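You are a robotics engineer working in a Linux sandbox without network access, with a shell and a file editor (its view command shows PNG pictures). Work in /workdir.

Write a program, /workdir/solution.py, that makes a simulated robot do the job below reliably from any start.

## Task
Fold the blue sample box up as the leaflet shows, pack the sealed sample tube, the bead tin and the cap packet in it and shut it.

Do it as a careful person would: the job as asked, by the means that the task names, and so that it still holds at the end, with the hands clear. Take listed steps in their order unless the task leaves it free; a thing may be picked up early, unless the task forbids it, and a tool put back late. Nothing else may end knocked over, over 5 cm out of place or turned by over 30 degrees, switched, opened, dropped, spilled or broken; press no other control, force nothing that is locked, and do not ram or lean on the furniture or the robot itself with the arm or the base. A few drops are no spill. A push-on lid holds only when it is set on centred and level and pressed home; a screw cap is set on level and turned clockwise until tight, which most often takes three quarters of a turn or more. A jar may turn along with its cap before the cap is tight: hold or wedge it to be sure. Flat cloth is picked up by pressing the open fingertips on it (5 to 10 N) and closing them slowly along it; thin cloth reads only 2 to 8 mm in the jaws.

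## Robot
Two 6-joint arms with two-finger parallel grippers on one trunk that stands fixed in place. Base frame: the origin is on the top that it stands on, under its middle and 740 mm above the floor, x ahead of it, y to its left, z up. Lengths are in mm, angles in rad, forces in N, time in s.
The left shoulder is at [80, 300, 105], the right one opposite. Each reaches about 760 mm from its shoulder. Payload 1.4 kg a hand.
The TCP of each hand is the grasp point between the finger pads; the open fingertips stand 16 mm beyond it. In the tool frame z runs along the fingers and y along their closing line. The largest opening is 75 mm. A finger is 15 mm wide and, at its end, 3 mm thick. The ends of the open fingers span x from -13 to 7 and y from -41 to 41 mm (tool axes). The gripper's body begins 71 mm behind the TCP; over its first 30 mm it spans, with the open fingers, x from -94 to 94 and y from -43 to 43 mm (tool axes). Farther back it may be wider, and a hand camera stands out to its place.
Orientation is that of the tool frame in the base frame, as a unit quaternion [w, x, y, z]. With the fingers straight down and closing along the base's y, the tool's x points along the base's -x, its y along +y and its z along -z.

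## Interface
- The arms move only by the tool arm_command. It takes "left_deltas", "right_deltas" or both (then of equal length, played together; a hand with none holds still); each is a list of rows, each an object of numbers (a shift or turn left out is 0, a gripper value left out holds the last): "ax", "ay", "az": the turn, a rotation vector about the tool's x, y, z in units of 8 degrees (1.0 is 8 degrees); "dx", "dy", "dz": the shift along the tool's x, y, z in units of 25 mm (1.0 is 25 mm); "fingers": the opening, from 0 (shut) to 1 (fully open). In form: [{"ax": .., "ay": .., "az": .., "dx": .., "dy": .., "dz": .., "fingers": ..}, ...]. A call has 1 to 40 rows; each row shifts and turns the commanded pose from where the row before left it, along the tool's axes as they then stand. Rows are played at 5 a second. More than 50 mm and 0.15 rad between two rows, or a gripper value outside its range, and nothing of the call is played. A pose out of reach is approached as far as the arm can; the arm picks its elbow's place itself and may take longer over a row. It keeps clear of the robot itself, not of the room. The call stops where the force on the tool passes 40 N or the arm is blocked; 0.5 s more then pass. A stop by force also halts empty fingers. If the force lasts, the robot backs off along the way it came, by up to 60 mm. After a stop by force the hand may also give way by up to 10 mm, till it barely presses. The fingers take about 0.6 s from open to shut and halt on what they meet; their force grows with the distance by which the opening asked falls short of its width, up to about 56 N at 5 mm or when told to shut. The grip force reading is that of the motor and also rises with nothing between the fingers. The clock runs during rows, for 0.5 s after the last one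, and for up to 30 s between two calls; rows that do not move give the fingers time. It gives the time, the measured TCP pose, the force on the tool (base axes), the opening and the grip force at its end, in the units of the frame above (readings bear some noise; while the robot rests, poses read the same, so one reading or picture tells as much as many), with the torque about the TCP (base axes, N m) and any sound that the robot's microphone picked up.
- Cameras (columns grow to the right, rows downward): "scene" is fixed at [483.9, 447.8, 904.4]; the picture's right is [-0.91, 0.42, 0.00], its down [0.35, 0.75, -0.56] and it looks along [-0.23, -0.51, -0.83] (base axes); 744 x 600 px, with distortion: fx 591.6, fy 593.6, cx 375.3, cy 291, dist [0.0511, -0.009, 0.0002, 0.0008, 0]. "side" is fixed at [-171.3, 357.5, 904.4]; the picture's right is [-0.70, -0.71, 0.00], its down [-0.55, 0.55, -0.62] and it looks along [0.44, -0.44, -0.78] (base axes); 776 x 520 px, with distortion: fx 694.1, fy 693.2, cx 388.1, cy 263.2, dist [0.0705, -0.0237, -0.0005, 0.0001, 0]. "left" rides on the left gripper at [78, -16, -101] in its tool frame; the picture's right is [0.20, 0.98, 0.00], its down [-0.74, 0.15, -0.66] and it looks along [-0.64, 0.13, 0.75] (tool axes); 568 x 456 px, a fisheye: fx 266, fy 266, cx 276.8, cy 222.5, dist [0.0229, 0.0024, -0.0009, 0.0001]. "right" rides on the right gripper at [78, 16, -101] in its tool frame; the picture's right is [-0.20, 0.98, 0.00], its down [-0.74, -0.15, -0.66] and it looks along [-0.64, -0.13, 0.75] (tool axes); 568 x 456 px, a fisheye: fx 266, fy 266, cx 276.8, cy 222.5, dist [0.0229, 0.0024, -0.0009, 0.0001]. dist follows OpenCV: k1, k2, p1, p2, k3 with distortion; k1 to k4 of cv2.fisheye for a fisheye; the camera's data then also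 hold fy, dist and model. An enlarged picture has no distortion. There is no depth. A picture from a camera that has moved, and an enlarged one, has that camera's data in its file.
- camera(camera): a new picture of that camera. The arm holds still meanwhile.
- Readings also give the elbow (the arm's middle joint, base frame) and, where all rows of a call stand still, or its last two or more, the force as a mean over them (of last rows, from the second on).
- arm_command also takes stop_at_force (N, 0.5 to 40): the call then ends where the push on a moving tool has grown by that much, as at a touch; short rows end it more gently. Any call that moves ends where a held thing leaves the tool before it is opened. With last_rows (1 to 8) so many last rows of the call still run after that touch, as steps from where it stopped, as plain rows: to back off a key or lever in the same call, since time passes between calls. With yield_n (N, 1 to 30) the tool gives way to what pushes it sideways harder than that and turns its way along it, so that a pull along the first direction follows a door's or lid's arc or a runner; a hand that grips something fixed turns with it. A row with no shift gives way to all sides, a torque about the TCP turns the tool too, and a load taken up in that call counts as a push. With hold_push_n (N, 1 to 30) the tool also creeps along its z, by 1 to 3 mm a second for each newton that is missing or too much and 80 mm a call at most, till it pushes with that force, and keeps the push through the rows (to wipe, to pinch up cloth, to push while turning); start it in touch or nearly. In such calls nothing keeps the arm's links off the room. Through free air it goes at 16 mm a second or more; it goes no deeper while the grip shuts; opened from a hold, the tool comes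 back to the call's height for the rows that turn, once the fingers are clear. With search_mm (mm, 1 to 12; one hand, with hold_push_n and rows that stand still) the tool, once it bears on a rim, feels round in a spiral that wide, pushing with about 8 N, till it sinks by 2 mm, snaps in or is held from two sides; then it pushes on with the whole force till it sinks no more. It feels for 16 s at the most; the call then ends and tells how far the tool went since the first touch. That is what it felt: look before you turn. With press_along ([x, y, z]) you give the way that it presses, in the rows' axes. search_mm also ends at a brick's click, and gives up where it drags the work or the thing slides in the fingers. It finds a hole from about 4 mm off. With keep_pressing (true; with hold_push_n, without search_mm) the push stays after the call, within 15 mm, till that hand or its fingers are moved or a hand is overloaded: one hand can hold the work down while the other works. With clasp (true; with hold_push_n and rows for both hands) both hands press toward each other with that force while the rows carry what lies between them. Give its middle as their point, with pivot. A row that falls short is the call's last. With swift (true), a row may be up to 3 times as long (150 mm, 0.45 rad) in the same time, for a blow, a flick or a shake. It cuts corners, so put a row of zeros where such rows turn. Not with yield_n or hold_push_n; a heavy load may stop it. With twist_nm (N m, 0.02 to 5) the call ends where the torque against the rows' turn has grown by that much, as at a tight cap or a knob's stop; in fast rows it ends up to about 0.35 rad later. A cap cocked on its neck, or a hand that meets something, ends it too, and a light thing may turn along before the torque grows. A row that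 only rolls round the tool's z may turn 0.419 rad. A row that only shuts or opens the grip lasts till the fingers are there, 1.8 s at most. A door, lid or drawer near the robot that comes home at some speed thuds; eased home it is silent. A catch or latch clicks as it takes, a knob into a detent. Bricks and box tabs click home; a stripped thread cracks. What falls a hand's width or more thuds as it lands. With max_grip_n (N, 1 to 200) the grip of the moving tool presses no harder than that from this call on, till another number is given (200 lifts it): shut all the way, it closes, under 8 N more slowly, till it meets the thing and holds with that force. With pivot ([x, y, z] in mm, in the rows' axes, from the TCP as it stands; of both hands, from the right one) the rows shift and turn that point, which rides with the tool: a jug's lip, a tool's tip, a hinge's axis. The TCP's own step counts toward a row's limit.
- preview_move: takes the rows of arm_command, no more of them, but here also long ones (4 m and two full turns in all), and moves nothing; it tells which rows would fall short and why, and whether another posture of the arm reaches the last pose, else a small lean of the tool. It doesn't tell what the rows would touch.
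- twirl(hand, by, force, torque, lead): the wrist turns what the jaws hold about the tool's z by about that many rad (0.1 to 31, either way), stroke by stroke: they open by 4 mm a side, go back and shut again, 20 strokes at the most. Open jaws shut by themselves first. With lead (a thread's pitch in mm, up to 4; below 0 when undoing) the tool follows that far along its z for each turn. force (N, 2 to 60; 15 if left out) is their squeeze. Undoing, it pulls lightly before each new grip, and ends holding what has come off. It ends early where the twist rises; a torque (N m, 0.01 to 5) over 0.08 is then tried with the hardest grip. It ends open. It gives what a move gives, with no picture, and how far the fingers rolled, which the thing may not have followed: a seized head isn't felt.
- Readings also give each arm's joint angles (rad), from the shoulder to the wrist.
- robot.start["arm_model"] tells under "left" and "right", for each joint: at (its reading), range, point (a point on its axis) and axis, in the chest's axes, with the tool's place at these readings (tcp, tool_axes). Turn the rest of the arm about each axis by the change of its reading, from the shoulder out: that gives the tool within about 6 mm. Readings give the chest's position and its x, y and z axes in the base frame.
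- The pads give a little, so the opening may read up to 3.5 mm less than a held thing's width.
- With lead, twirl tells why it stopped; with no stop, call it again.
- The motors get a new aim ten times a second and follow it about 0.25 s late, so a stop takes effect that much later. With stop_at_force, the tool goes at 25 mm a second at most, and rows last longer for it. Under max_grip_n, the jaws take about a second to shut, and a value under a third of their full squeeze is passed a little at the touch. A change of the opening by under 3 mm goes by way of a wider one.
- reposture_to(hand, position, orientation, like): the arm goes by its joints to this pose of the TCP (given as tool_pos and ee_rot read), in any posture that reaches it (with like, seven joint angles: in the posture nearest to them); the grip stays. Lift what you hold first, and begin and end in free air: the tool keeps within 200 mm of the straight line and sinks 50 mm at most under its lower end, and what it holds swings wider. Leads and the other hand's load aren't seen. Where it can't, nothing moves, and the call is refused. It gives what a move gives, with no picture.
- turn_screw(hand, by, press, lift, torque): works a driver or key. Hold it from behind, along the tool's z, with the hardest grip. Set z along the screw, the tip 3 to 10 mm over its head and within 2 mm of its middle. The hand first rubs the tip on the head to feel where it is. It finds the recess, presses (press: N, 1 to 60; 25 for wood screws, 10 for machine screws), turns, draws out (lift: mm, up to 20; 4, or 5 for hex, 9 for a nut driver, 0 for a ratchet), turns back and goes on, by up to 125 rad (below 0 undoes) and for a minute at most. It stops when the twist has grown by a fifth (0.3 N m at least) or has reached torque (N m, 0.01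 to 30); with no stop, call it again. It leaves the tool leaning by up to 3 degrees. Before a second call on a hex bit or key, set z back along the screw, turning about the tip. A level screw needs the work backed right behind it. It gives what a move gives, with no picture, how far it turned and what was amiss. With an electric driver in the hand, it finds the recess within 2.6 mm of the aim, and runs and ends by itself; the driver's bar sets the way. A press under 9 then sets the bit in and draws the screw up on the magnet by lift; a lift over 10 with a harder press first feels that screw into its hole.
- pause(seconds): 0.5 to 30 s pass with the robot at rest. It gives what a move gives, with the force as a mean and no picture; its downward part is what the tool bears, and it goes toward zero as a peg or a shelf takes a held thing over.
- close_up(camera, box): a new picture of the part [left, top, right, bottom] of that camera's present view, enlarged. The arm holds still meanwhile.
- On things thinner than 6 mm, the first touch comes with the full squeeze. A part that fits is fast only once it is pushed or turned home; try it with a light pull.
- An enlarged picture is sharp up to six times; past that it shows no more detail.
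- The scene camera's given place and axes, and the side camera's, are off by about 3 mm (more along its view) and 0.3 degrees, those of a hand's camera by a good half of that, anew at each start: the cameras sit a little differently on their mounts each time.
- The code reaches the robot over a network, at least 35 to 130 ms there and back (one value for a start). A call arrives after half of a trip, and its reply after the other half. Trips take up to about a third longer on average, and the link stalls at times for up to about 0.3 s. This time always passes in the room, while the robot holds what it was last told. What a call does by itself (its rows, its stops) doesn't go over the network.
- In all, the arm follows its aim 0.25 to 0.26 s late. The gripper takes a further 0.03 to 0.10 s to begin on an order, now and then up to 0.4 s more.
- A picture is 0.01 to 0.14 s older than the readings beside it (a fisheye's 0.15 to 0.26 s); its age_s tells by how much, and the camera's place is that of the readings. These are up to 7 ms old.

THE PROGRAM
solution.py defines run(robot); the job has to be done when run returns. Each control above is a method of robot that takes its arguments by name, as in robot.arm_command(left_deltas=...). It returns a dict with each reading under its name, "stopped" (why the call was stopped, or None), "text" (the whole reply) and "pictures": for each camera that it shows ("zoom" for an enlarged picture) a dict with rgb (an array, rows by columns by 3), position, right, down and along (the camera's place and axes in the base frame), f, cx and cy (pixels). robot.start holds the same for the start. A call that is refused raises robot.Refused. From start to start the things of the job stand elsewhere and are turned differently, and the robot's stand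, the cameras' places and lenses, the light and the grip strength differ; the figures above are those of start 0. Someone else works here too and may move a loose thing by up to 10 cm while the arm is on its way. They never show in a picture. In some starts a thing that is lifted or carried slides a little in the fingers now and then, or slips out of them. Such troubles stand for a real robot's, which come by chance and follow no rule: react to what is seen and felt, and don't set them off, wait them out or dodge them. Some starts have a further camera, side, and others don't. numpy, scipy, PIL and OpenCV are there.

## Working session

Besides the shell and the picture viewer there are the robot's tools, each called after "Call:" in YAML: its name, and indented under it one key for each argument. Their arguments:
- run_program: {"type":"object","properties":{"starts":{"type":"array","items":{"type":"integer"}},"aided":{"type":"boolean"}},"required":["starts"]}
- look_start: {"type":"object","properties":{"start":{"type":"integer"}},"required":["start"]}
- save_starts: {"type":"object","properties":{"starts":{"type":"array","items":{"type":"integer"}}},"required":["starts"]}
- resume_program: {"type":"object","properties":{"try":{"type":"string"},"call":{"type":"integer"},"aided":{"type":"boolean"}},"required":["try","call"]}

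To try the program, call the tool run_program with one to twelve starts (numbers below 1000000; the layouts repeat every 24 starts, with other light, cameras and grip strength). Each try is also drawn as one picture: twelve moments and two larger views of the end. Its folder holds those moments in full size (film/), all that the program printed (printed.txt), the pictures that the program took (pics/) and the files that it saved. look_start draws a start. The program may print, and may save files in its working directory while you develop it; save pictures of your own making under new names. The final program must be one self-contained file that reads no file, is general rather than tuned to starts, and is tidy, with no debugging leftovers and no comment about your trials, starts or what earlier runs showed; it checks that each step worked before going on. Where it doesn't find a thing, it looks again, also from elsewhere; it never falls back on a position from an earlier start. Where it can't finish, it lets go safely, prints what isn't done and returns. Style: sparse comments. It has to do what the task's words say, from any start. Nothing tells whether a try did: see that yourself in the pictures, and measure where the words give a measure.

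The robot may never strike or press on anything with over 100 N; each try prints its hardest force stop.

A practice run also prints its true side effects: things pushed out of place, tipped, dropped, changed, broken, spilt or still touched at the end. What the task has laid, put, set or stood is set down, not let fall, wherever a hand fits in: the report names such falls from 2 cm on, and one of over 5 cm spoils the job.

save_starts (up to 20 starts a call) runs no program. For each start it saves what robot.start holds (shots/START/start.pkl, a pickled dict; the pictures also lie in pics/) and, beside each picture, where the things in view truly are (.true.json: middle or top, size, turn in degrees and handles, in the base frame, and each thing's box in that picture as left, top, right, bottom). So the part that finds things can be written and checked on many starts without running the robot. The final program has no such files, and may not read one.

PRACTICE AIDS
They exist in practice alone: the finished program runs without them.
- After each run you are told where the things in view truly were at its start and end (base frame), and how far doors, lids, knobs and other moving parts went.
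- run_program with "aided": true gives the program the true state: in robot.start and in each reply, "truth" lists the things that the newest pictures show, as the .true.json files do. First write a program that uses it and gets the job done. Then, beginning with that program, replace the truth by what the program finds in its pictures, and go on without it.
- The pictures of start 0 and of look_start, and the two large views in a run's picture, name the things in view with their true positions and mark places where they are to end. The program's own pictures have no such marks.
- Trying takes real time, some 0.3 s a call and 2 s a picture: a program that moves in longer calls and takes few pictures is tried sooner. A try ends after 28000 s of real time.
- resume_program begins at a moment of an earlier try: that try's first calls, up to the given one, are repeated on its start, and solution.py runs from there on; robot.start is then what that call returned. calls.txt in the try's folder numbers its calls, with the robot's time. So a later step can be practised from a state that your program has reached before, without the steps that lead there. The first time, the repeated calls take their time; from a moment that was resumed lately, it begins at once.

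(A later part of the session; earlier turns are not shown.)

```bash
cd /workdir && cat src/c_belief.py src/d_rig.py
```

```text
# ---------------------------------------------------------------- what the robot believes

MOUNT_AT = {"left": vec(77.69, -16.12, -100.89 - TIP), "right": vec(77.61, 16.09, -100.18 - TIP)}
MOUNT_AXES = {h: given_pose({"position": 0, "right": vec(0.2027 * s, 0.9793, 0), "down": vec(-0.7384, 0.1527 * s, -0.6568),
                             "along": vec(-0.6432, 0.1332 * s, 0.754)})[1] for h, s in SIGN.items()}
PLAY = 0.13


class Belief:
    """One Kalman filter over the errors of arms and cameras, the box's place and its fold angles.

    Angles are in degrees. The measurements are the card's cut edges in any picture.
    """

    def __init__(self):
        self.at, spread = {}, []
        blocks = [("place", [30, 30, 6]), ("folds", [0.05] * len(HINGES))]
        for h in SIGN:
            blocks += [((h, "zero"), [1.5, 1.2, 1.2, 3, 3, 4]), ((h, "play"), [PLAY] * 6), ((h, "foot"), [7, 7, 5]),
                       ((h, "mount"), [2, 2, 2, 0.25, 0.25, 0.25]), ((h, "sag"), [1e-3, 0.06, 0.1, 0.3, 0.3, 1e-3])]
        blocks += [(c, [5, 5, 5, 0.4, 0.4, 0.4]) for c in ("scene", "side")]
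        for key, values in blocks:
            self.at[key] = slice(len(spread), len(spread) + len(values))
            spread += values
        self.x, self.P = np.zeros(len(spread)), np.diag(np.square(spread))
        self.grippers = {}

    def __getitem__(self, key):
        if key in HINGES:
            return self.x[self.at["folds"].start + HINGES.index(key)]
        return self.x[self.at[key]]

    def indices(self, key):
        if key in HINGES:
            return np.array([self.at["folds"].start + HINGES.index(key)])
        return np.arange(len(self.x))[self.at[key]]

    def assume(self, key, value, spread):
        i = self.indices(key)
        self.x[i], self.P[i], self.P[:, i] = value, 0, 0
        self.P[i, i] = np.square(spread)

    def loosen(self, key, spread):
        i = self.indices(key)
        self.P[i, i] += np.square(spread)

    def spread(self, key):
        i = self.indices(key)
        return np.sqrt(self.P[i, i])

    def joint_error(self, hand, q):
        sag = (SAG + self[hand, "sag"]) * weight_torques(hand, q)
        return np.radians(self[hand, "zero"] + self[hand, "play"] + sag)

    def true_chain(self, hand, p, R):
        q = joints_for(hand, p, R)[0]
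        points, axes, p, R = chain(hand, q + self.joint_error(hand, q))
        return points + self[hand, "foot"], axes, p + self[hand, "foot"], R

    def reading_for(self, hand, p, R):
        q = joints_for(hand, p - self[hand, "foot"], R)[0]
        q = q - self.joint_error(hand, q - self.joint_error(hand, q))
        return chain(hand, q)[2:]

    def frames(self):
        return panel_frames(self["place"], self["folds"])

    def camera(self, pic):
        """The camera's true place and axes, and how each error moves it: (state index, point, turn, shift)."""
        name, none = pic["camera"], np.zeros(3)
        eye, axes = given_pose(pic)
        if name not in SIGN:
            e, i = self[name], self.indices(name)
            eye = eye + e[:3]
            motions = [(i[k], eye, none, d) for k, d in enumerate(np.eye(3))]
            motions += [(i[3 + k], eye, np.radians(d), none) for k, d in enumerate(np.eye(3))]
            return eye, exp(np.radians(e[3:])) @ axes, motions
        R = axes @ MOUNT_AXES[name].T
        p, R, motions = self.arm(name, eye - R @ MOUNT_AT[name], R)
        e, i = self[name, "mount"], self.indices((name, "mount"))
        eye = p + R @ (MOUNT_AT[name] + e[:3])
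        motions += [(i[k], eye, none, R[:, k]) for k in range(3)]
        motions += [(i[3 + k], eye, np.radians(R[:, k]), none) for k in range(3)]
        return eye, R @ exp(np.radians(e[3:])) @ MOUNT_AXES[name], motions

    def arm(self, hand, p, R):
        """The true pose for a reading, and how each error moves it."""
        torque = weight_torques(hand, joints_for(hand, p, R)[0])
        points, axes, p, R = self.true_chain(hand, p, R)
        motions = [(j, p, np.zeros(3), d) for j, d in zip(self.indices((hand, "foot")), np.eye(3))]
        for key, gain in (("zero", np.ones(6)), ("play", np.ones(6)), ("sag", torque)):
            motions += [(j, points[k], np.radians(axes[k]) * gain[k], np.zeros(3))
                        for k, j in enumerate(self.indices((hand, key)))]
        return p, R, motions

    def view(self, pic):
        return (pic, *self.camera(pic)[:2])

    def robot_hides(self, pic, eye, points):
        hidden = np.zeros(len(points), bool)
        rays = points - eye
        for hand, (p, R, opening, _) in pic["grippers"].items():
            joints, _, p, R = self.true_chain(hand, p, R)
            own = hand == pic["camera"]
            for solid, at, axes in gripper_parts(hand, p, R, opening)[:-1 if own else None]:
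                hidden |= solid.hides((eye - at) @ axes, (points - at) @ axes, 2.5 if own else 4)
            beads = np.linspace([joints[0] - 80 * Z, *joints[1:4]], joints[1:5], 7).reshape(-1, 3) - eye
            t = np.clip(rays @ beads.T / (rays * rays).sum(1)[:, None], 0, 1)
            hidden |= (np.linalg.norm(t[..., None] * rays[:, None] - beads, axis=2) < 42).any(1)
        return hidden

    def edges(self, frames, eye, chosen):
        """Where the chosen edge points lie on the face that the camera sees, with outward and lengthwise directions."""
        R = np.array([frames[n][0] for n in NAMES])[EDGE_PANEL[chosen]]
        t = np.array([frames[n][1] for n in NAMES])[EDGE_PANEL[chosen]]
        middle = np.einsum("nij,nj->ni", R, EDGE_POINT[chosen]) + t
        out = np.einsum("nij,nj->ni", R, EDGE_OUT[chosen])
        facing = (unit(eye - middle) * R[:, :, 2]).sum(1)
        points = middle + R[:, :, 2] * (np.sign(facing) * CARD / 2)[:, None]
        return points, out, np.cross(R[:, :, 2], out), np.abs(facing)

    def visible_edges(self, pic, frames, eye, axes, chosen):
        points, out, along, facing = self.edges(frames, eye, chosen)
        uv = project(pic, eye, axes, points)
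        height, width = pic["rgb"].shape[:2]
        good = (facing > 0.17) & (uv > 4).all(1) & (uv < [width - 5, height - 5]).all(1)
        if pic.get("model") == "fisheye":
            good &= np.linalg.norm(uv - [pic["cx"], pic["cy"]], axis=1) < 1.09 * pic["f"]
        probes = points - 1.2 * out
        probes += unit(eye - probes) * 1.0
        for name in NAMES:
            R, t = frames[name]
            good[good] = ~SLABS[name].hides((eye - t) @ R, (probes[good] - t) @ R)
        chosen, points, out, along, uv = chosen[good], points[good], out[good], along[good], uv[good]
        beyond = points + 3 * out
        beyond += 300 * unit(beyond - eye)
        on_card = np.zeros(len(chosen), bool)
        for k, name in enumerate(NAMES):
            R, t = frames[name]
            on_card |= SLABS[name].hides((eye - t) @ R, (beyond - t) @ R) & (EDGE_PANEL[chosen] != k)
        on_card &= points[:, 2] > 5
        tangent = unit(project(pic, eye, axes, points + along) - uv)
        normal = np.stack([-tangent[:, 1], tangent[:, 0]], 1)
        normal *= np.sign(((project(pic, eye, axes, points + out) - uv) * normal).sum(1))[:, None]
        return chosen, points, uv, normal, on_card

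    def jacobian(self, pic, frames, eye, axes, motions, points, uv, normal, panels):
        g = np.stack([((project(pic, eye, axes, points + 0.1 * d) - uv) * normal).sum(1) * 10 for d in np.eye(3)], 1)
        moment = np.cross(points, g)
        J = np.zeros((len(points), len(self.x)))
        for i, at, w, v in motions:
            J[:, i] = -(moment @ w + g @ (v - np.cross(w, at)))
        i = self.indices("place")
        J[:, i[:2]] = g[:, :2]
        J[:, i[2]] = np.radians(moment[:, 2] - g @ np.cross(Z, frames["floor"][1]))
        for k, (name, i) in enumerate(zip(HINGES, self.indices("folds"))):
            R, t = frames[name]
            w, at = np.radians(R @ PANELS[name][2]), R @ vec(*PANELS[name][1], CARD / 2) + t
            J[:, i] = (moment @ w - g @ np.cross(w, at)) * CARRIES[panels, k]
        return J

    @staticmethod
    def prepare(pic):
        if "blue" not in pic:
            blue = cv2.GaussianBlur(blueness(pic["rgb"]), (0, 0), 0.8)
            card = card_and_wood(pic["rgb"])[0]
            pic["blue"] = blue / max(25.0, float(np.median(blue[card])) if card.sum() > 200 else 70.0)
        return pic["blue"]

    def strongest_edges(self, pic, uv, normal, on_card, reach):
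        """How far off the nearest clear edge lies; before other card a shaded panel may be the darker one."""
        offsets = np.arange(-reach - 1.5, reach + 1.6, 0.5)
        profile = np.nan_to_num(sample(self.prepare(pic), uv[:, None] + normal[:, None] * offsets[None, :, None]), nan=-9)
        inside, outside = profile[:, :-4], profile[:, 4:]
        drop = np.maximum(inside - outside, 0.7 * on_card[:, None] * (outside - inside)) * (inside > 0.15) * (outside > -9)
        offsets, rows = offsets[2:-2], np.arange(len(uv))
        k = (np.minimum(drop, 0.5 + 0.1 * drop) * (1 - 0.3 * np.abs(offsets) / reach)).argmax(1)
        for _ in range(3):
            k = k.clip(1, len(offsets) - 2)
            k = k + np.stack([drop[rows, k - 1], drop[rows, k], drop[rows, k + 1]]).argmax(0) - 1
        k = k.clip(1, len(offsets) - 2)
        a, b, c = drop[rows, k - 1], drop[rows, k], drop[rows, k + 1]
        return offsets[k] + 0.5 * np.clip(0.5 * (a - c) / np.minimum(a - 2 * b + c, -1e-6), -1, 1), b > 0.18

    def fit(self, pics, mean):
        """Moves the state onto the edges. Returns the information gained, and per picture the points seen and matched."""
        prior = np.linalg.inv(self.P + 1e-9 * np.eye(len(self.x)))
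        cap, everything = np.inf, np.arange(len(EDGE_PANEL))
        free = [everything[~self.robot_hides(pic, eye, self.edges(self.frames(), eye, everything)[0])]
                for pic, eye, _ in map(self.view, pics)]
        for stage in range(12):
            frames, found, widest = self.frames(), [], 0
            for pic, candidates in zip(pics, free):
                eye, axes, motions = self.camera(pic)
                chosen, points, uv, normal, on_card = self.visible_edges(pic, frames, eye, axes, candidates)
                if len(chosen) < 8:
                    found.append((chosen, np.zeros((0, len(self.x))), np.zeros(0), np.zeros(0, bool), 1))
                    continue
                J = self.jacobian(pic, frames, eye, axes, motions, points, uv, normal, EDGE_PANEL[chosen])
                doubt = np.percentile(np.sqrt(((J @ self.P) * J).sum(1)), 90)
                reach = np.clip(min(2 * doubt, 40) * 0.62 ** stage, 2.5, cap)
                widest = max(widest, reach)
                found.append((chosen, J, *self.strongest_edges(pic, uv, normal, on_card, reach), max(0.5, reach / 6)))
            step, start = np.zeros(len(self.x)), self.x - mean
            for inner in range(5):
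                gain, pull = np.zeros_like(prior), np.zeros(len(self.x))
                for _, J, miss, good, scale in found:
                    scale = scale * (3 if inner == 0 else 1)
                    w = good / (1 + ((miss - J @ step) / scale) ** 2) / (2.5 * scale) ** 2
                    gain += J.T @ (J * w[:, None])
                    pull += J.T @ (miss * w)
                step = np.linalg.solve(prior + gain, pull - prior @ start)
            self.x = self.x + step
            if widest <= 2.5 and max(np.abs(J @ step).max(initial=0) for _, J, *_ in found) < 0.6:
                break
        tally = [(chosen[:len(miss)], good & (np.abs(miss - J @ step) < 1.2)) for chosen, J, miss, good, _ in found]
        return np.linalg.inv(prior + gain), tally

    def update(self, pics, tries=1):
        """Learns from the pictures. Returns for each panel how many edge points were in view and how many matched."""
        mean, best = self.x.copy(), None
        root = np.linalg.cholesky(self.P + 1e-9 * np.eye(len(mean)))
        random = np.random.default_rng(0)
        for attempt in range(tries):
            self.x = mean + (root @ random.normal(size=len(mean)) if attempt else 0)
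            P, tally = self.fit(pics, mean)
            chosen, matched = (np.concatenate(column) for column in zip(*tally))
            counts = np.array([np.bincount(EDGE_PANEL[c], minlength=len(NAMES)) for c in (chosen, chosen[matched])])
            if best is None or counts[1].sum() > best[0][1].sum():
                best = counts, self.x, P
            if counts[1].sum() > 0.7 * counts[0].sum() > 40:
                break
        counts, x, P = best
        trusted = counts[1].sum() > max(25, 0.35 * counts[0].sum())
        self.x, self.P = (x, (P + P.T) / 2) if trusted else (mean, self.P)
        return {n: counts[:, k] * [1, trusted] for k, n in enumerate(NAMES)}

    def scan(self, pics, hinge, angles):
        """The angle, out of those given, at which the hinge makes the card's edges fit the pictures best."""
        column = HINGES.index(hinge)
        carried = np.flatnonzero(CARRIES[EDGE_PANEL, column])
        folds, scores = self["folds"].copy(), np.zeros(len(angles))
        for pic, eye, axes in map(self.view, pics):
            for k, angle in enumerate(angles):
                folds[column] = angle
                frames = panel_frames(self["place"], folds)
                free = carried[~self.robot_hides(pic, eye, self.edges(frames, eye, carried)[0])]
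                chosen, _, *found = self.visible_edges(pic, frames, eye, axes, free)
                if len(chosen):
                    miss, good = self.strongest_edges(pic, *found, 3.5)
                    scores[k] += (good * (1 - (miss / 4.5) ** 2) - 0.3).sum()
        return angles[scores.argmax()], scores.max()


# ---------------------------------------------------------------- moving and looking

def tool(pointing, camera_side):
    z = unit(vec(*pointing))
    y = unit(np.cross(z, camera_side))
    return np.stack([np.cross(y, z), y, z], 1)


def between(a, b, t):
    return Pose(a.p + (b.p - a.p) * t, a.R @ exp(log(a.R.T @ b.R) * t), a.opening + (b.opening - a.opening) * t,
                a.load + (b.load - a.load) * t)


class Rig:
    """Moves the fingertips through true poses and keeps the belief up to date."""

    def __init__(self, robot):
        self.robot, self.belief, self.reply = robot, Belief(), robot.start
        self.cameras = {n: robot.start["pictures"][n] for n in ("scene", "side") if n in robot.start["pictures"]}
        self.told = {h: self.read(h) for h in SIGN}
        self.moved, self.adrift, self.heard = set(), set(), ""
        self.barred = {h: [] for h in SIGN}

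    def read(self, hand):
        R = from_quat(self.reply[hand + "_ee_rot"])
        return Pose(vec(*self.reply[hand + "_tool_pos"]) + TIP * R[:, 2], R, self.reply[hand + "_opening"])

    def truly(self, hand, pose):
        return Pose(*self.belief.true_chain(hand, pose.p, pose.R)[2:], pose.opening, pose.load)

    def actual(self, hand):
        return self.truly(hand, self.read(hand))

    def aim(self, hand):
        return self.truly(hand, self.told[hand])

    def force(self, hand):
        return vec(*self.reply[hand + "_force"])

    def ease(self, hand, p, R):
        """As ease, but also shuns the poses where this arm has fallen short."""
        margin = ease(hand, p, R)
        for pose in self.barred[hand]:
            apart = np.linalg.norm(p - pose.p, axis=-1) / 200 + np.linalg.norm(R - pose.R, axis=(-2, -1)) / 4
            margin = np.minimum(margin, apart - 0.12)
        return margin

    def path(self, hand, goals, speed=220.0, start=None):
        """One pose for each row, from the present aim through the goals."""
        poses, last = [], start or self.aim(hand)
        for goal in goals:
            swing = np.linalg.norm(log(last.R.T @ goal.R))
            count = max(1, int(np.ceil(max(np.linalg.norm(goal.p - last.p) * 5 / speed,
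                                           swing / min(0.125, speed / 500),
                                           np.abs(goal.load - last.load)[:3].max() / 8) - 1e-6)))
            poses += [between(last, goal, (k + 1) / count) for k in range(count)]
            last = goal
        return poses

    def row(self, hand, pose):
        told = Pose(*self.belief.reading_for(hand, pose.p, pose.R), pose.opening, pose.load)
        old, new = leaning(hand, self.told[hand]), leaning(hand, told)
        self.told[hand] = told
        shift = old.R.T @ (new.p - TIP * new.R[:, 2] - old.p + TIP * old.R[:, 2]) / 25
        values = [*shift, *np.degrees(log(old.R.T @ new.R)) / 8, np.clip(pose.opening / FULL, 0, 1)]
        return dict(zip(("dx", "dy", "dz", "ax", "ay", "az", "fingers"), map(float, values)))

    def play(self, paths, carrying=False, **options):
        """Plays lists of poses, one for each hand. Card that slips out of the fingers ends it only if it is carried."""
        count = max(map(len, paths.values()))
        for first in range(0, count, 40):
            rows = {hand + "_deltas": [self.row(hand, poses[min(k, len(poses) - 1)])
                                       for k in range(first, min(count, first + 40))] for hand, poses in paths.items()}
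            self.reply = self.robot.arm_command(**rows, **options)
            self.moved |= set(paths)
            stop, text = self.reply["stopped"], self.reply["text"]
            self.heard += "".join(re.findall("heard: .*", text))
            if stop or "out of reach" in text:
                holding = {hand: self.aim(hand) for hand in SIGN if hand not in paths and self.told[hand].load.any()}
                self.adrift |= set(SIGN if stop else paths)
                for hand in self.adrift:
                    self.told[hand] = self.read(hand).opened(self.told[hand].opening)
                    if hand + " hand out of reach" in text and "other arm" not in text:
                        self.barred[hand].append(self.actual(hand))
                slip = re.search(r"row (\d+).*left the tool", stop or "")
                if carrying or not slip:
                    raise Trouble(stop or "a pose was out of reach")
                for hand, pose in holding.items():
                    self.go(hand, pose)
                done = first + int(slip[1])
                return self.play({hand: self.path(hand, poses[done:] or poses[-1:]) for hand, poses in paths.items()}, **options)
        for hand, poses in paths.items():
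            # a stop leaves the arm's own aim unknown till the hand hangs free again
            astray = hand in self.adrift or np.linalg.norm(self.read(hand).p - self.told[hand].p) > 7 and np.linalg.norm(self.force(hand)) < 4
            if astray and poses[-1].p[2] > 55 and not poses[-1].load.any():
                self.told[hand] = self.read(hand).opened(self.told[hand].opening)
                self.adrift.discard(hand)

    def go(self, hand, *goals, speed=220.0, **options):
        return self.play({hand: self.path(hand, goals, speed)}, **options)

    def together(self, goals, speed):
        """Both hands go through their goals in step."""
        paths = {hand: [self.aim(hand)] for hand in goals}
        for stage in zip(*goals.values()):
            count = max(len(self.path(hand, [goal], speed, paths[hand][-1])) for hand, goal in zip(goals, stage))
            for hand, goal in zip(goals, stage):
                paths[hand] += [between(paths[hand][-1], goal, (k + 1) / count) for k in range(count)]
        return self.play({hand: poses[1:] for hand, poses in paths.items()})

    def crossing(self, hand, goal, height, extra=0.0):
        """Poses that go up, over whatever of the box is in the way and down, the wrist turning as its joints allow."""
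        ends = [feasible(hand, pose.shifted((max(0, height - pose.p[2]) + extra) * Z)) for pose in (self.aim(hand), goal)]
        first, last = (joints_for(hand, end.p, end.R)[0] for end in ends)
        poses = []
        for t in np.linspace(0, 1, 2 + int(np.abs(last - first).max() / 0.11)):
            p, R = chain(hand, first + (last - first) * t)[2:]
            line = between(*ends, t)
            poses.append(feasible(hand, Pose(vec(p[0], p[1], max(p[2], line.p[2])), R, line.opening)))
        card = card_points(self.belief.frames())[::2]
        points = np.vstack([pose.p + UNDERSIDE @ pose.R.T for pose in poses])[:, None]
        lack = np.where(np.linalg.norm(points[..., :2] - card[:, :2], axis=2) < 24, card[:, 2] + 15 - points[..., 2], 0).max()
        return self.crossing(hand, goal, height, lack) if lack > 3 and not extra else poses + [goal]

    def travel(self, hand, goal, height=70.0, **options):
        return self.play({hand: self.path(hand, self.crossing(hand, goal, height))}, **options)

    def on_box(self, *poses):
        return [pose.placed(*self.belief.frames()["floor"]) for pose in poses]

    def wait(self, seconds):
        self.reply = self.robot.pause(seconds=float(np.clip(seconds, 0.5, 30)))

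    def picture(self, camera, box=None):
        if box is None:
            pic = self.robot.camera(camera=camera)["pictures"][camera]
        else:
            pic = self.robot.close_up(camera=camera, box=[int(v) for v in box])["pictures"]["zoom"]
        for hand in self.moved:
            self.belief.assume((hand, "play"), 0, PLAY)
        self.moved = set()
        return dict(pic, camera=camera, grippers={h: self.read(h) for h in SIGN})

    def close_up(self, camera, points):
        whole = dict(self.cameras[camera], camera=camera)
        uv = project(*self.belief.view(whole), np.asarray(points))
        height, width = whole["rgb"].shape[:2]
        low, high = np.maximum(uv.min(0) - 8, 0), np.minimum(uv.max(0) + 8, [width, height])
        return self.picture(camera, [*low, *high] if (high - low).min() > 20 else None)

    def box_corners(self, names=NAMES):
        frames = self.belief.frames()
        return np.vstack([SLABS[n].corners @ frames[n][0].T + frames[n][1] for n in names])

    def pictures(self, *cameras):
        corners = self.box_corners()
        corners = np.vstack([corners - 10, corners + 10, corners + 45 * Z])
        return [self.picture(c) if c in SIGN else self.close_up(c, corners)
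                for c in cameras if c in SIGN or c in self.cameras]
```

```bash
cd /workdir && cat src/e_site.py src/e_things.py src/f_strokes.py
```

```text
# ---------------------------------------------------------------- where to put the box

def greenness(rgb):
    r, g, b = np.moveaxis(rgb.astype(np.float32), -1, 0)
    return (g > 1.12 * r + 3) & (g > 1.04 * b + 2)


class Site:
    """The room on the table: the green board and cloth are in the way, and so is what lies far ahead."""
    CORNER, STEP = vec(-300, -700), 4.0

    def __init__(self, views, farthest):
        grid = table_grid((self.CORNER[0], 700), (self.CORNER[1], 700), 10, self.STEP)
        green = np.zeros(grid.shape[:2], np.uint8)
        for pic, eye, axes in views:
            steep = np.linalg.norm(grid[..., :2] - eye[:2], axis=-1) < 1.8 * eye[2]
            green |= cv2.morphologyEx((greenness(seen_from_above(pic, eye, axes, grid)) & steep).astype(np.uint8),
                                      cv2.MORPH_OPEN, np.ones((3, 3), np.uint8))
        self.clearance = cv2.distanceTransform(1 - green, cv2.DIST_L2, 5) * self.STEP
        self.farthest = max(400.0, farthest)

    def crowding(self, places, folds):
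        """For each place, by how many millimetres the box comes too near to something."""
        outline = card_points(panel_frames((0, 0, 0), folds))[::5]
        c, s = cosd(places[:, 2:]), sind(places[:, 2:])
        x = places[:, :1] + c * outline[:, 0] - s * outline[:, 1]
        y = places[:, 1:2] + s * outline[:, 0] + c * outline[:, 1]
        room = map_coordinates(self.clearance, [(y - self.CORNER[1]) / self.STEP, (x - self.CORNER[0]) / self.STEP],
                               order=1, mode="nearest")
        posts = np.min([np.hypot(x - post[0], y - post[1]) for post in (*FOOT.values(), (0, 0))], axis=0)
        return (np.maximum(20 - room, 0).max(1) + np.where(outline[:, 2] > 6, np.maximum(70 - posts, 0), 0).max(1)
                + 0.15 * np.maximum(x - self.farthest, 0).max(1) + 0.15 * np.maximum(np.abs(y) - 440, 0).max(1))

    def routes(self, start, goal, folds):
        """Ways from one place to another, each with how crowded it is."""
        swing = wrap(goal[2] - start[2])
        share = np.linspace(0, 1, 13)[:, None]
        for turned in [swing] + [swing - 360 * np.sign(swing)] * int(abs(swing) > 140):
            line = start + share * vec(*(goal - start)[:2], turned)
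            for bulge in [vec(x, y, 0) for x in (0, -35, 35) for y in (0, -35, 35)]:
                route = line + np.sin(np.pi * share) * bulge
                yield route, self.crowding(route, folds).mean() + np.abs(bulge).sum() / 100


# ---------------------------------------------------------------- the things to pack

def disc(radius, z):
    return np.array([(radius * cosd(a), radius * sind(a), z) for a in range(0, 360, 15)])


def barrel(start, end, radius=13.0):
    return np.array([(x, radius * cosd(a), 13 + radius * sind(a)) for x in (start, end) for a in range(0, 360, 30)])


class Thing(NamedTuple):
    """Its body, the height at which it is matched, its patches of colour, and the widths across it by the jaws' turn."""
    body: Solid
    level: float
    patches: dict
    turns: range
    widths: dict


PACKET = block((-25, 25), (-20, 20), (0, 20))
THINGS = {
    "sample tube": Thing(Solid(barrel(-58.5, 58.5)), 13,
                         {"red": [barrel(47, 58.5, 12)], "pale": [barrel(-23, 7)], "dark": [barrel(-58, -25), barrel(9, 45)]},
                         range(0, 360, 10), {0: 26, 180: 26}),
    "bead tin": Thing(Solid(np.vstack([disc(23, 0), disc(23, 20)])), 20, {"blue": [disc(18, 20)], "pale": [disc(23, 20)]},
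                      range(1), dict.fromkeys(range(0, 360, 30), 46)),
    "cap packet": Thing(PACKET, 20, {"red": [PACKET.corners]}, range(0, 180, 10), {0: 40, 180: 40, 90: 50, 270: 50}),
}


def colours(rgb):
    r, g, b = np.moveaxis(rgb.astype(np.float32), -1, 0)
    low, high = rgb.min(-1).astype(np.float32), rgb.max(-1).astype(np.float32)
    light = np.median(low[high > 0]) if high.any() else 0
    grey = ~greenness(rgb) & (high - low < 0.3 * high + 8) & (high > 0)
    return {"red": r - g > 2 * np.abs(g - b) + 0.12 * r + 8, "blue": (b - r > 0.07 * (b + r + 20)) & (b > 1.06 * g),
            "pale": (low > 1.3 * light) & ~greenness(rgb), "dark": grey & (low < 1.6 * light) & (g < r + 5)}


def stencils(name, yaw, eye, step):
    """For each of the thing's colours, what it should cover and what it should leave free, as seen from the eye."""
    thing, half = THINGS[name], int(80 / step if name == "sample tube" else 56 / step)
    masks = {}
    for colour, patches in thing.patches.items():
        mask = np.zeros((2 * half + 1, 2 * half + 1), np.uint8)
        for patch in patches:
            p = patch @ turn(Z, yaw).T
            flat = (eye + (p - eye) * (eye[2] - thing.level) / (eye[2] - p[:, 2:]))[:, :2] / step + half
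            cv2.fillConvexPoly(mask, cv2.convexHull(np.round(flat * 16).astype(np.int32)), 1, shift=4)
        away = cv2.distanceTransform(1 - mask, cv2.DIST_L2, 3) * step
        masks[colour] = mask > 0, (away > 0) & (away < 7)
    if name == "bead tin":
        label = cv2.dilate(masks["blue"][0].astype(np.uint8), np.ones((3, 3), np.uint8)) > 0
        rim = masks["pale"][0] & ~label
        masks = {"blue": (masks["blue"][0], rim & False), "pale": (rim, masks["pale"][1])}
    return {colour: (on / on.sum() - off / max(off.sum(), 1)).astype(np.float32) for colour, (on, off) in masks.items()}


def match_thing(name, view, around, span, step, turns):
    """The best match within the span around a place on what the thing lies on: score from 0 to 1, place and turn."""
    span += 80
    grid = table_grid(*[(c - span, c + span) for c in around[:2]], around[2] + THINGS[name].level, step)
    maps = colours(seen_from_above(*view, grid))
    best = (-1,)
    for yaw in turns:
        parts = [cv2.matchTemplate(maps[colour].astype(np.float32), stencil, cv2.TM_CCORR).clip(0, 1)
                 for colour, stencil in stencils(name, yaw, view[1] - around, step).items()]
        _, score, _, at = cv2.minMaxLoc(np.prod(parts, axis=0) ** (1 / len(parts)))
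        edge = (len(grid) - len(parts[0])) // 2
        best = max(best, (score, *grid[at[1] + edge, at[0] + edge, :2], yaw))
    return best[0], vec(*best[1:3], around[2]), best[3]


def find_thing(name, view, around, span):
    _, at, yaw = match_thing(name, view, around, span, 2.0, THINGS[name].turns)
    return match_thing(name, view, at, 12, 1.0, [yaw] if name == "bead tin" else np.arange(yaw - 10, yaw + 11, 2))


# ---------------------------------------------------------------- strokes, as poses in the box's frame

INNER, OUTER, MIDDLE = 1, -1, 0
LENGTH = {"side": 42.3, "wing": 34.3, "flap": 32.5, "rim": 46.8, "front": 44.7}
PRESS = 20.0
SIDES = ("side+", "side-")
WINGS = ("wing+", "wing-")


class Crease:
    """A section through a crease: u runs from it into the parent panel, which lies flat, and z up.

    A tilt above zero points the fingers the way of u. The inner finger is the one over the parent.
    """

    def __init__(self, name, at, flip, lean=0):
        _, pivot, axis, _ = PANELS[name]
        self.name, self.along, self.u = name, flip * axis, np.cross(axis, Z)
        self.origin = vec(*pivot, 0) + at * self.along + 186 * Y * name.startswith("wing")
        self.length, self.press, self.lean = LENGTH.get(name.rstrip("+-")), PRESS, lean

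    def pose(self, u, z, tilt, opening, finger=INNER, force=(0, 0)):
        at = self.origin + u * self.u + z * Z
        closing = cosd(tilt) * self.u + sind(tilt) * Z
        R = tool(sind(tilt) * self.u - cosd(tilt) * Z, self.along)
        pose = Pose(at - finger * closing * opening / 2 - 5 * abs(sind(self.lean)) * R[:, 2], R @ turn(Y, self.lean), opening)
        return pose.pushing(force[0] * self.u + force[1] * Z, at)

    def edge(self, angle):
        return vec(-self.length * cosd(angle) - CARD / 2 * sind(angle),
                   CARD / 2 + self.length * sind(angle) - CARD / 2 * cosd(angle))

    def stance(self, rest, overhang=0):
        """Where the inner finger stands so that the open outer one clears the panel's edge."""
        return min(FULL - 6 + self.edge(rest)[0] - overhang, 32 if self.name == "rim" else self.length + 3)

    def tilt(self, pose):
        return np.degrees(np.arcsin(pose.R[:, 2] @ self.u))

    def land(self, u):
        return [self.pose(u, 14, 2.6, FULL), self.pose(u, 4, 2.6, FULL), self.pose(u, CARD, 2.6, FULL, force=(0, -18))]

    def lever(self, u, rest, peak):
        """The fingers squeeze the panel's edge toward the parent and lever it up, so that it does not slide on them."""
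        poses, depth = [], self.edge(rest)[1] + 0.3
        for angle in np.arange(rest, min(peak, 100), 3):
            du, dz = vec(u, CARD) - self.edge(angle)
            tilt = np.degrees(np.arctan2(dz, du) + np.arcsin(depth / np.hypot(du, dz)))
            pose = self.pose(u, CARD, tilt, du * cosd(tilt) + dz * sind(tilt) - 2, force=(0, tilt / 6 - self.press))
            if angle + tilt < 46 or not poses:
                poses[:] = [poses[0] + [pose] if poses else [pose] * 4]
            elif len(poses) == 1 or len(poses[-1]) == 3:
                poses.append([pose])
            else:
                poses[-1].append(pose)
            if tilt < -31.5:
                break
        return poses

    def carry(self, u, first, first_tilt, peak):
        """The outer finger pushes the raised panel over and presses it toward the parent."""
        poses = []
        for angle in np.linspace(first, peak, 2 + int((peak - first) / 6)):
            du, dz = vec(u, CARD) - self.edge(angle)
            tilt = np.degrees(np.arctan2(dz + 0.45 * self.length * sind(angle), du - 0.45 * self.length * cosd(angle)))
            tilt = max(tilt, -33, first_tilt - 0.62 * (angle - first))
            if angle + tilt < 90:
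                opening = du * cosd(tilt) + dz * sind(tilt)
            else:
                opening = (u * sind(angle) + CARD / 2 * (1 + cosd(angle))) / sind(angle + tilt)
            more = np.clip((angle - 95) / 45, 0, 1) * vec(6, -8) * (1 if self.name in SIDES else 0.5)
            poses.append(self.pose(u, CARD, tilt, opening - 2, force=more - (0, self.press)))
        return poses

    def leave(self, u, last):
        tilt = self.tilt(last)
        return [last.pushing(-12 * Z), last.pushing(-10 * Z),
                self.pose(u, CARD, tilt, max(last.opening + 10, 45), force=(0, -9)),
                self.pose(u, CARD, tilt * 0.7, FULL, force=(0, -9)), self.pose(u, 4, tilt * 0.6, FULL),
                self.pose(u, 12, tilt / 2, FULL), self.pose(u, 55, 0, FULL)]


def from_end(end, lean):
    """Axes of a hand that leans in over the front (-1) or back (1) end of the box, its camera outward."""
    return tool((0, -end * sind(lean), -cosd(lean)), end * Y)


def holding_down(y, lean, opening):
    R = from_end(np.sign(y), lean)
    low = vec(0, y, CARD + 6 * sind(lean))
    return [Pose(low - 55 * R[:, 2], R, opening), Pose(low + 10 * Z, R, opening), Pose(low + 1.5 * Z, R, opening),
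            Pose(low, R, opening).pushing(-PRESS * Z)]


def ear_sweep(frames, name, lean, first):
    """One fingertip goes round the ear's crease and pushes the ear before it, low down, where the side gives least."""
    end, side = np.sign(PANELS[name][1][1]), int(name[-1] + "1")
    R, height, opening = from_end(end, lean), 12.0, 36
    radius, peak = (34, 165) if end > 0 else (38, 144)
    finger = np.array([(x, 0, -h) for h in range(0, 45, 2) for x in (6, -5 - h)]) @ R.T
    finger = np.vstack([finger, finger + side * X * (2 - 0.21 * finger @ R[:, 2:])])
    side_R, side_t = frames[PANELS[name][0]]
    poses = []
    for angle in np.linspace(first, peak, 2 + int((peak - first) / 9)):
        F = side_R @ turn(PANELS[name][2], angle)
        inward, along = F[:, 2], end * F[:, 1]
        touch = side_R @ vec(side * (80 + height), end * 65.7, CARD / 2) + side_t + radius * along
        touch = vec(touch[0] - side * np.interp(angle, (0, 25, 55, 100), (0, 14, 12, 0)), touch[1], height)
        depth = np.where(finger[:, 2] < 41 - height, finger @ inward, -99)
        weights = np.exp((depth - depth.max()) / 2.5)
        tip = touch - (depth.max() + CARD / 2) * inward - weights @ (finger @ along) / weights.sum() * along
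        y = tip[1] if angle > 15 else end * (70 + radius)
        poses.append(Pose(vec(tip[0] - side * opening / 2, y, height), R, opening))
    return poses


def front_curl(crease, rest):
    """A fingertip gets under the front panels, stands them up, lays the inner wall on the ears and draws it back down.

    That creases the rim alone, and so deeply that it later lies flat on the ears.
    """
    first = max(0, rest - 16)
    up = [crease.pose(-59 * cosd(a), 2.5 + 59 * sind(a), 42 - a / 10, 45, OUTER, 3 * (a > first) * vec(sind(a), cosd(a)))
          for a in np.linspace(first, 90, 2 + int((90 - first) / 10))]
    start = [up[0].shifted(-44 * crease.u + lift * Z) for lift in (45, 0)]
    up += [crease.pose(u, z, 33, 45, OUTER, force)
           for u, z, force in ((8, 61, (7, -2)), (16, 59, (5, -5)), (20, 54, (3, -7)), (21, 48, (1, -8)), (21, 48, (1, -8)))]
    down = []
    for front, rim in ((80, 92), (70, 96), (60, 99), (50, 103), (40, 109), (30, 116), (20, 124), (12, 132)):
        slope = front + rim
        at = 43.2 * vec(-cosd(front), sind(front)) + 21 * vec(-cosd(slope), sind(slope)) + (-sind(slope), 1.5 - cosd(slope))
        down.append(crease.pose(*at, 33, 45, OUTER, (np.interp(front, (12, 80), (3.5, 1)), -7)))
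    away = [crease.pose(u, z, 33, 45, OUTER) for u, z in ((-38, 30), (-55, 36), (-70, 50), (-80, 90))]
    return start, up, down, away


def front_roll(crease, rest):
    """The outer finger gets under the front wall and raises it; the inner one rolls the rest over the ears and home."""
    up = []
    for angle in np.linspace(rest - 10, 92, 2 + int((102 - rest) / 6)):
        slope = max(angle, 55)
        u, z = crease.edge(angle) + 14 * vec(cosd(slope), -sind(slope))
        up.append(crease.pose(u, max(z, 3), 35, FULL, OUTER, 4.5 * (angle > rest) * vec(sind(slope), cosd(slope))))
    start = [up[0].shifted(-15 * crease.u + lift * Z) for lift in (50, 0)]
    over = [crease.pose(-CARD / 2, z, tilt, opening, OUTER, (5, 0))
            for z, tilt, opening in ((29, 42, FULL), (27, 50, FULL), (26, 50, 62), (26, 46, 54), (27, 36, 49))]
    # the tabs drag on the floor at the last, and jam unless the finger's face pushes the wall's very end
    for u, z, tilt, down in ((37, 46, 25, 5), (37, 40, 20, 6), (36, 34, 14, 7), (35, 28, 9, 6), (33, 22, 5, 4), (31, 16, 2, 2),
                             (30, 10, 0, 0), (29, 6, 0, 0), (25, 5.5, 0, 0), (21, 5.5, 0, 0), (17, 5.5, 0, 0), (12, 5.5, 0, 0)):
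        over += [crease.pose(u, z, tilt, (u + CARD / 2) / cosd(tilt), INNER, (3, -down))] * (1 + (z > 20))
    return start, up, over, crease.pose(3.35, 8, 0, 0, MIDDLE)


def along_lid(*angles, last):
    """A point on the back wall, the lid or the flap, in the back crease's section; and the way that its panel faces in."""
    slopes = np.cumsum(angles)
    lengths = vec(*(43, 128)[:len(angles) - 1], last)
    return vec(-lengths @ cosd(slopes), CARD / 2 + lengths @ sind(slopes)), vec(sind(slopes[-1]), cosd(slopes[-1]))


def back_lift(crease, flap):
    """The fingers tip the lid up by its flap, then go in under it and push the back wall upright."""
    def held(angle):
        return crease.pose(*along_lid(0.8 * angle, 0.3 * angle, flap, last=12)[0], 90 - flap - angle, 0, MIDDLE)

    def beside(pose):
        return [pose.opened(30), pose.shifted(-45 * pose.R[:, 2]).opened(30)]

    tip = beside(held(0))[::-1] + [held(a) for a in (0, 0, 0, 0, 14, 28, 40) + (44,) * 12 + (24,)] + beside(held(24))
    push = [crease.pose(u, z, 50, 0, MIDDLE, (force, 0)) for u, z, force in (
        (-215, 90, 0), (-215, 40, 0), (-195, 9, 0), (-140, 10, 0), (-122, 36, 0), (-95, 42, 1), (-55, 26, 1), (-30, 21, 2),
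        (-19, 28, 3), (-10, 33, 4), (-2, 34, 7), (-2, 34, 7))]
    return tip, push, [crease.pose(u, z, 50, 0, MIDDLE) for u, z in ((-25, 26), (-80, 30), (-130, 60))]


def lid_push(crease, back, lid):
    """The upper finger pushes the lid over till the lower one lands on the back wall; then the hand rolls about that one."""
    def behind(back, lid, gap, force):
        at, inward = along_lid(back, lid, last=52)
        return crease.pose(*at - (gap + CARD / 2) * inward, 52, 58, INNER, force * inward)

    start = behind(back - 10, lid, 15, 0)
    return [start, behind(back, lid, 0, 0), behind((back + 90) / 2, lid + 4, 0, 1.5), behind(90, max(lid + 8, 26), 0, 3),
            behind(90, 45, 0, 3)]


def lid_hold(crease, lid, force):
    """One finger backs the wall while the other holds the lid at the given angle."""
    return crease.pose(-CARD / 2, 34, np.interp(lid, (45, 70, 90), (54, 31, 13)), 58, OUTER, (force, -2.5))


def at_front(crease, gap, z, opening, force=(0, 0)):
    """The lower finger at the front wall; opened by 36 mm, the upper one then holds the flap just inside the wall."""
    return crease.pose(-CARD / 2 - gap, z, 68, opening, OUTER, force)
```

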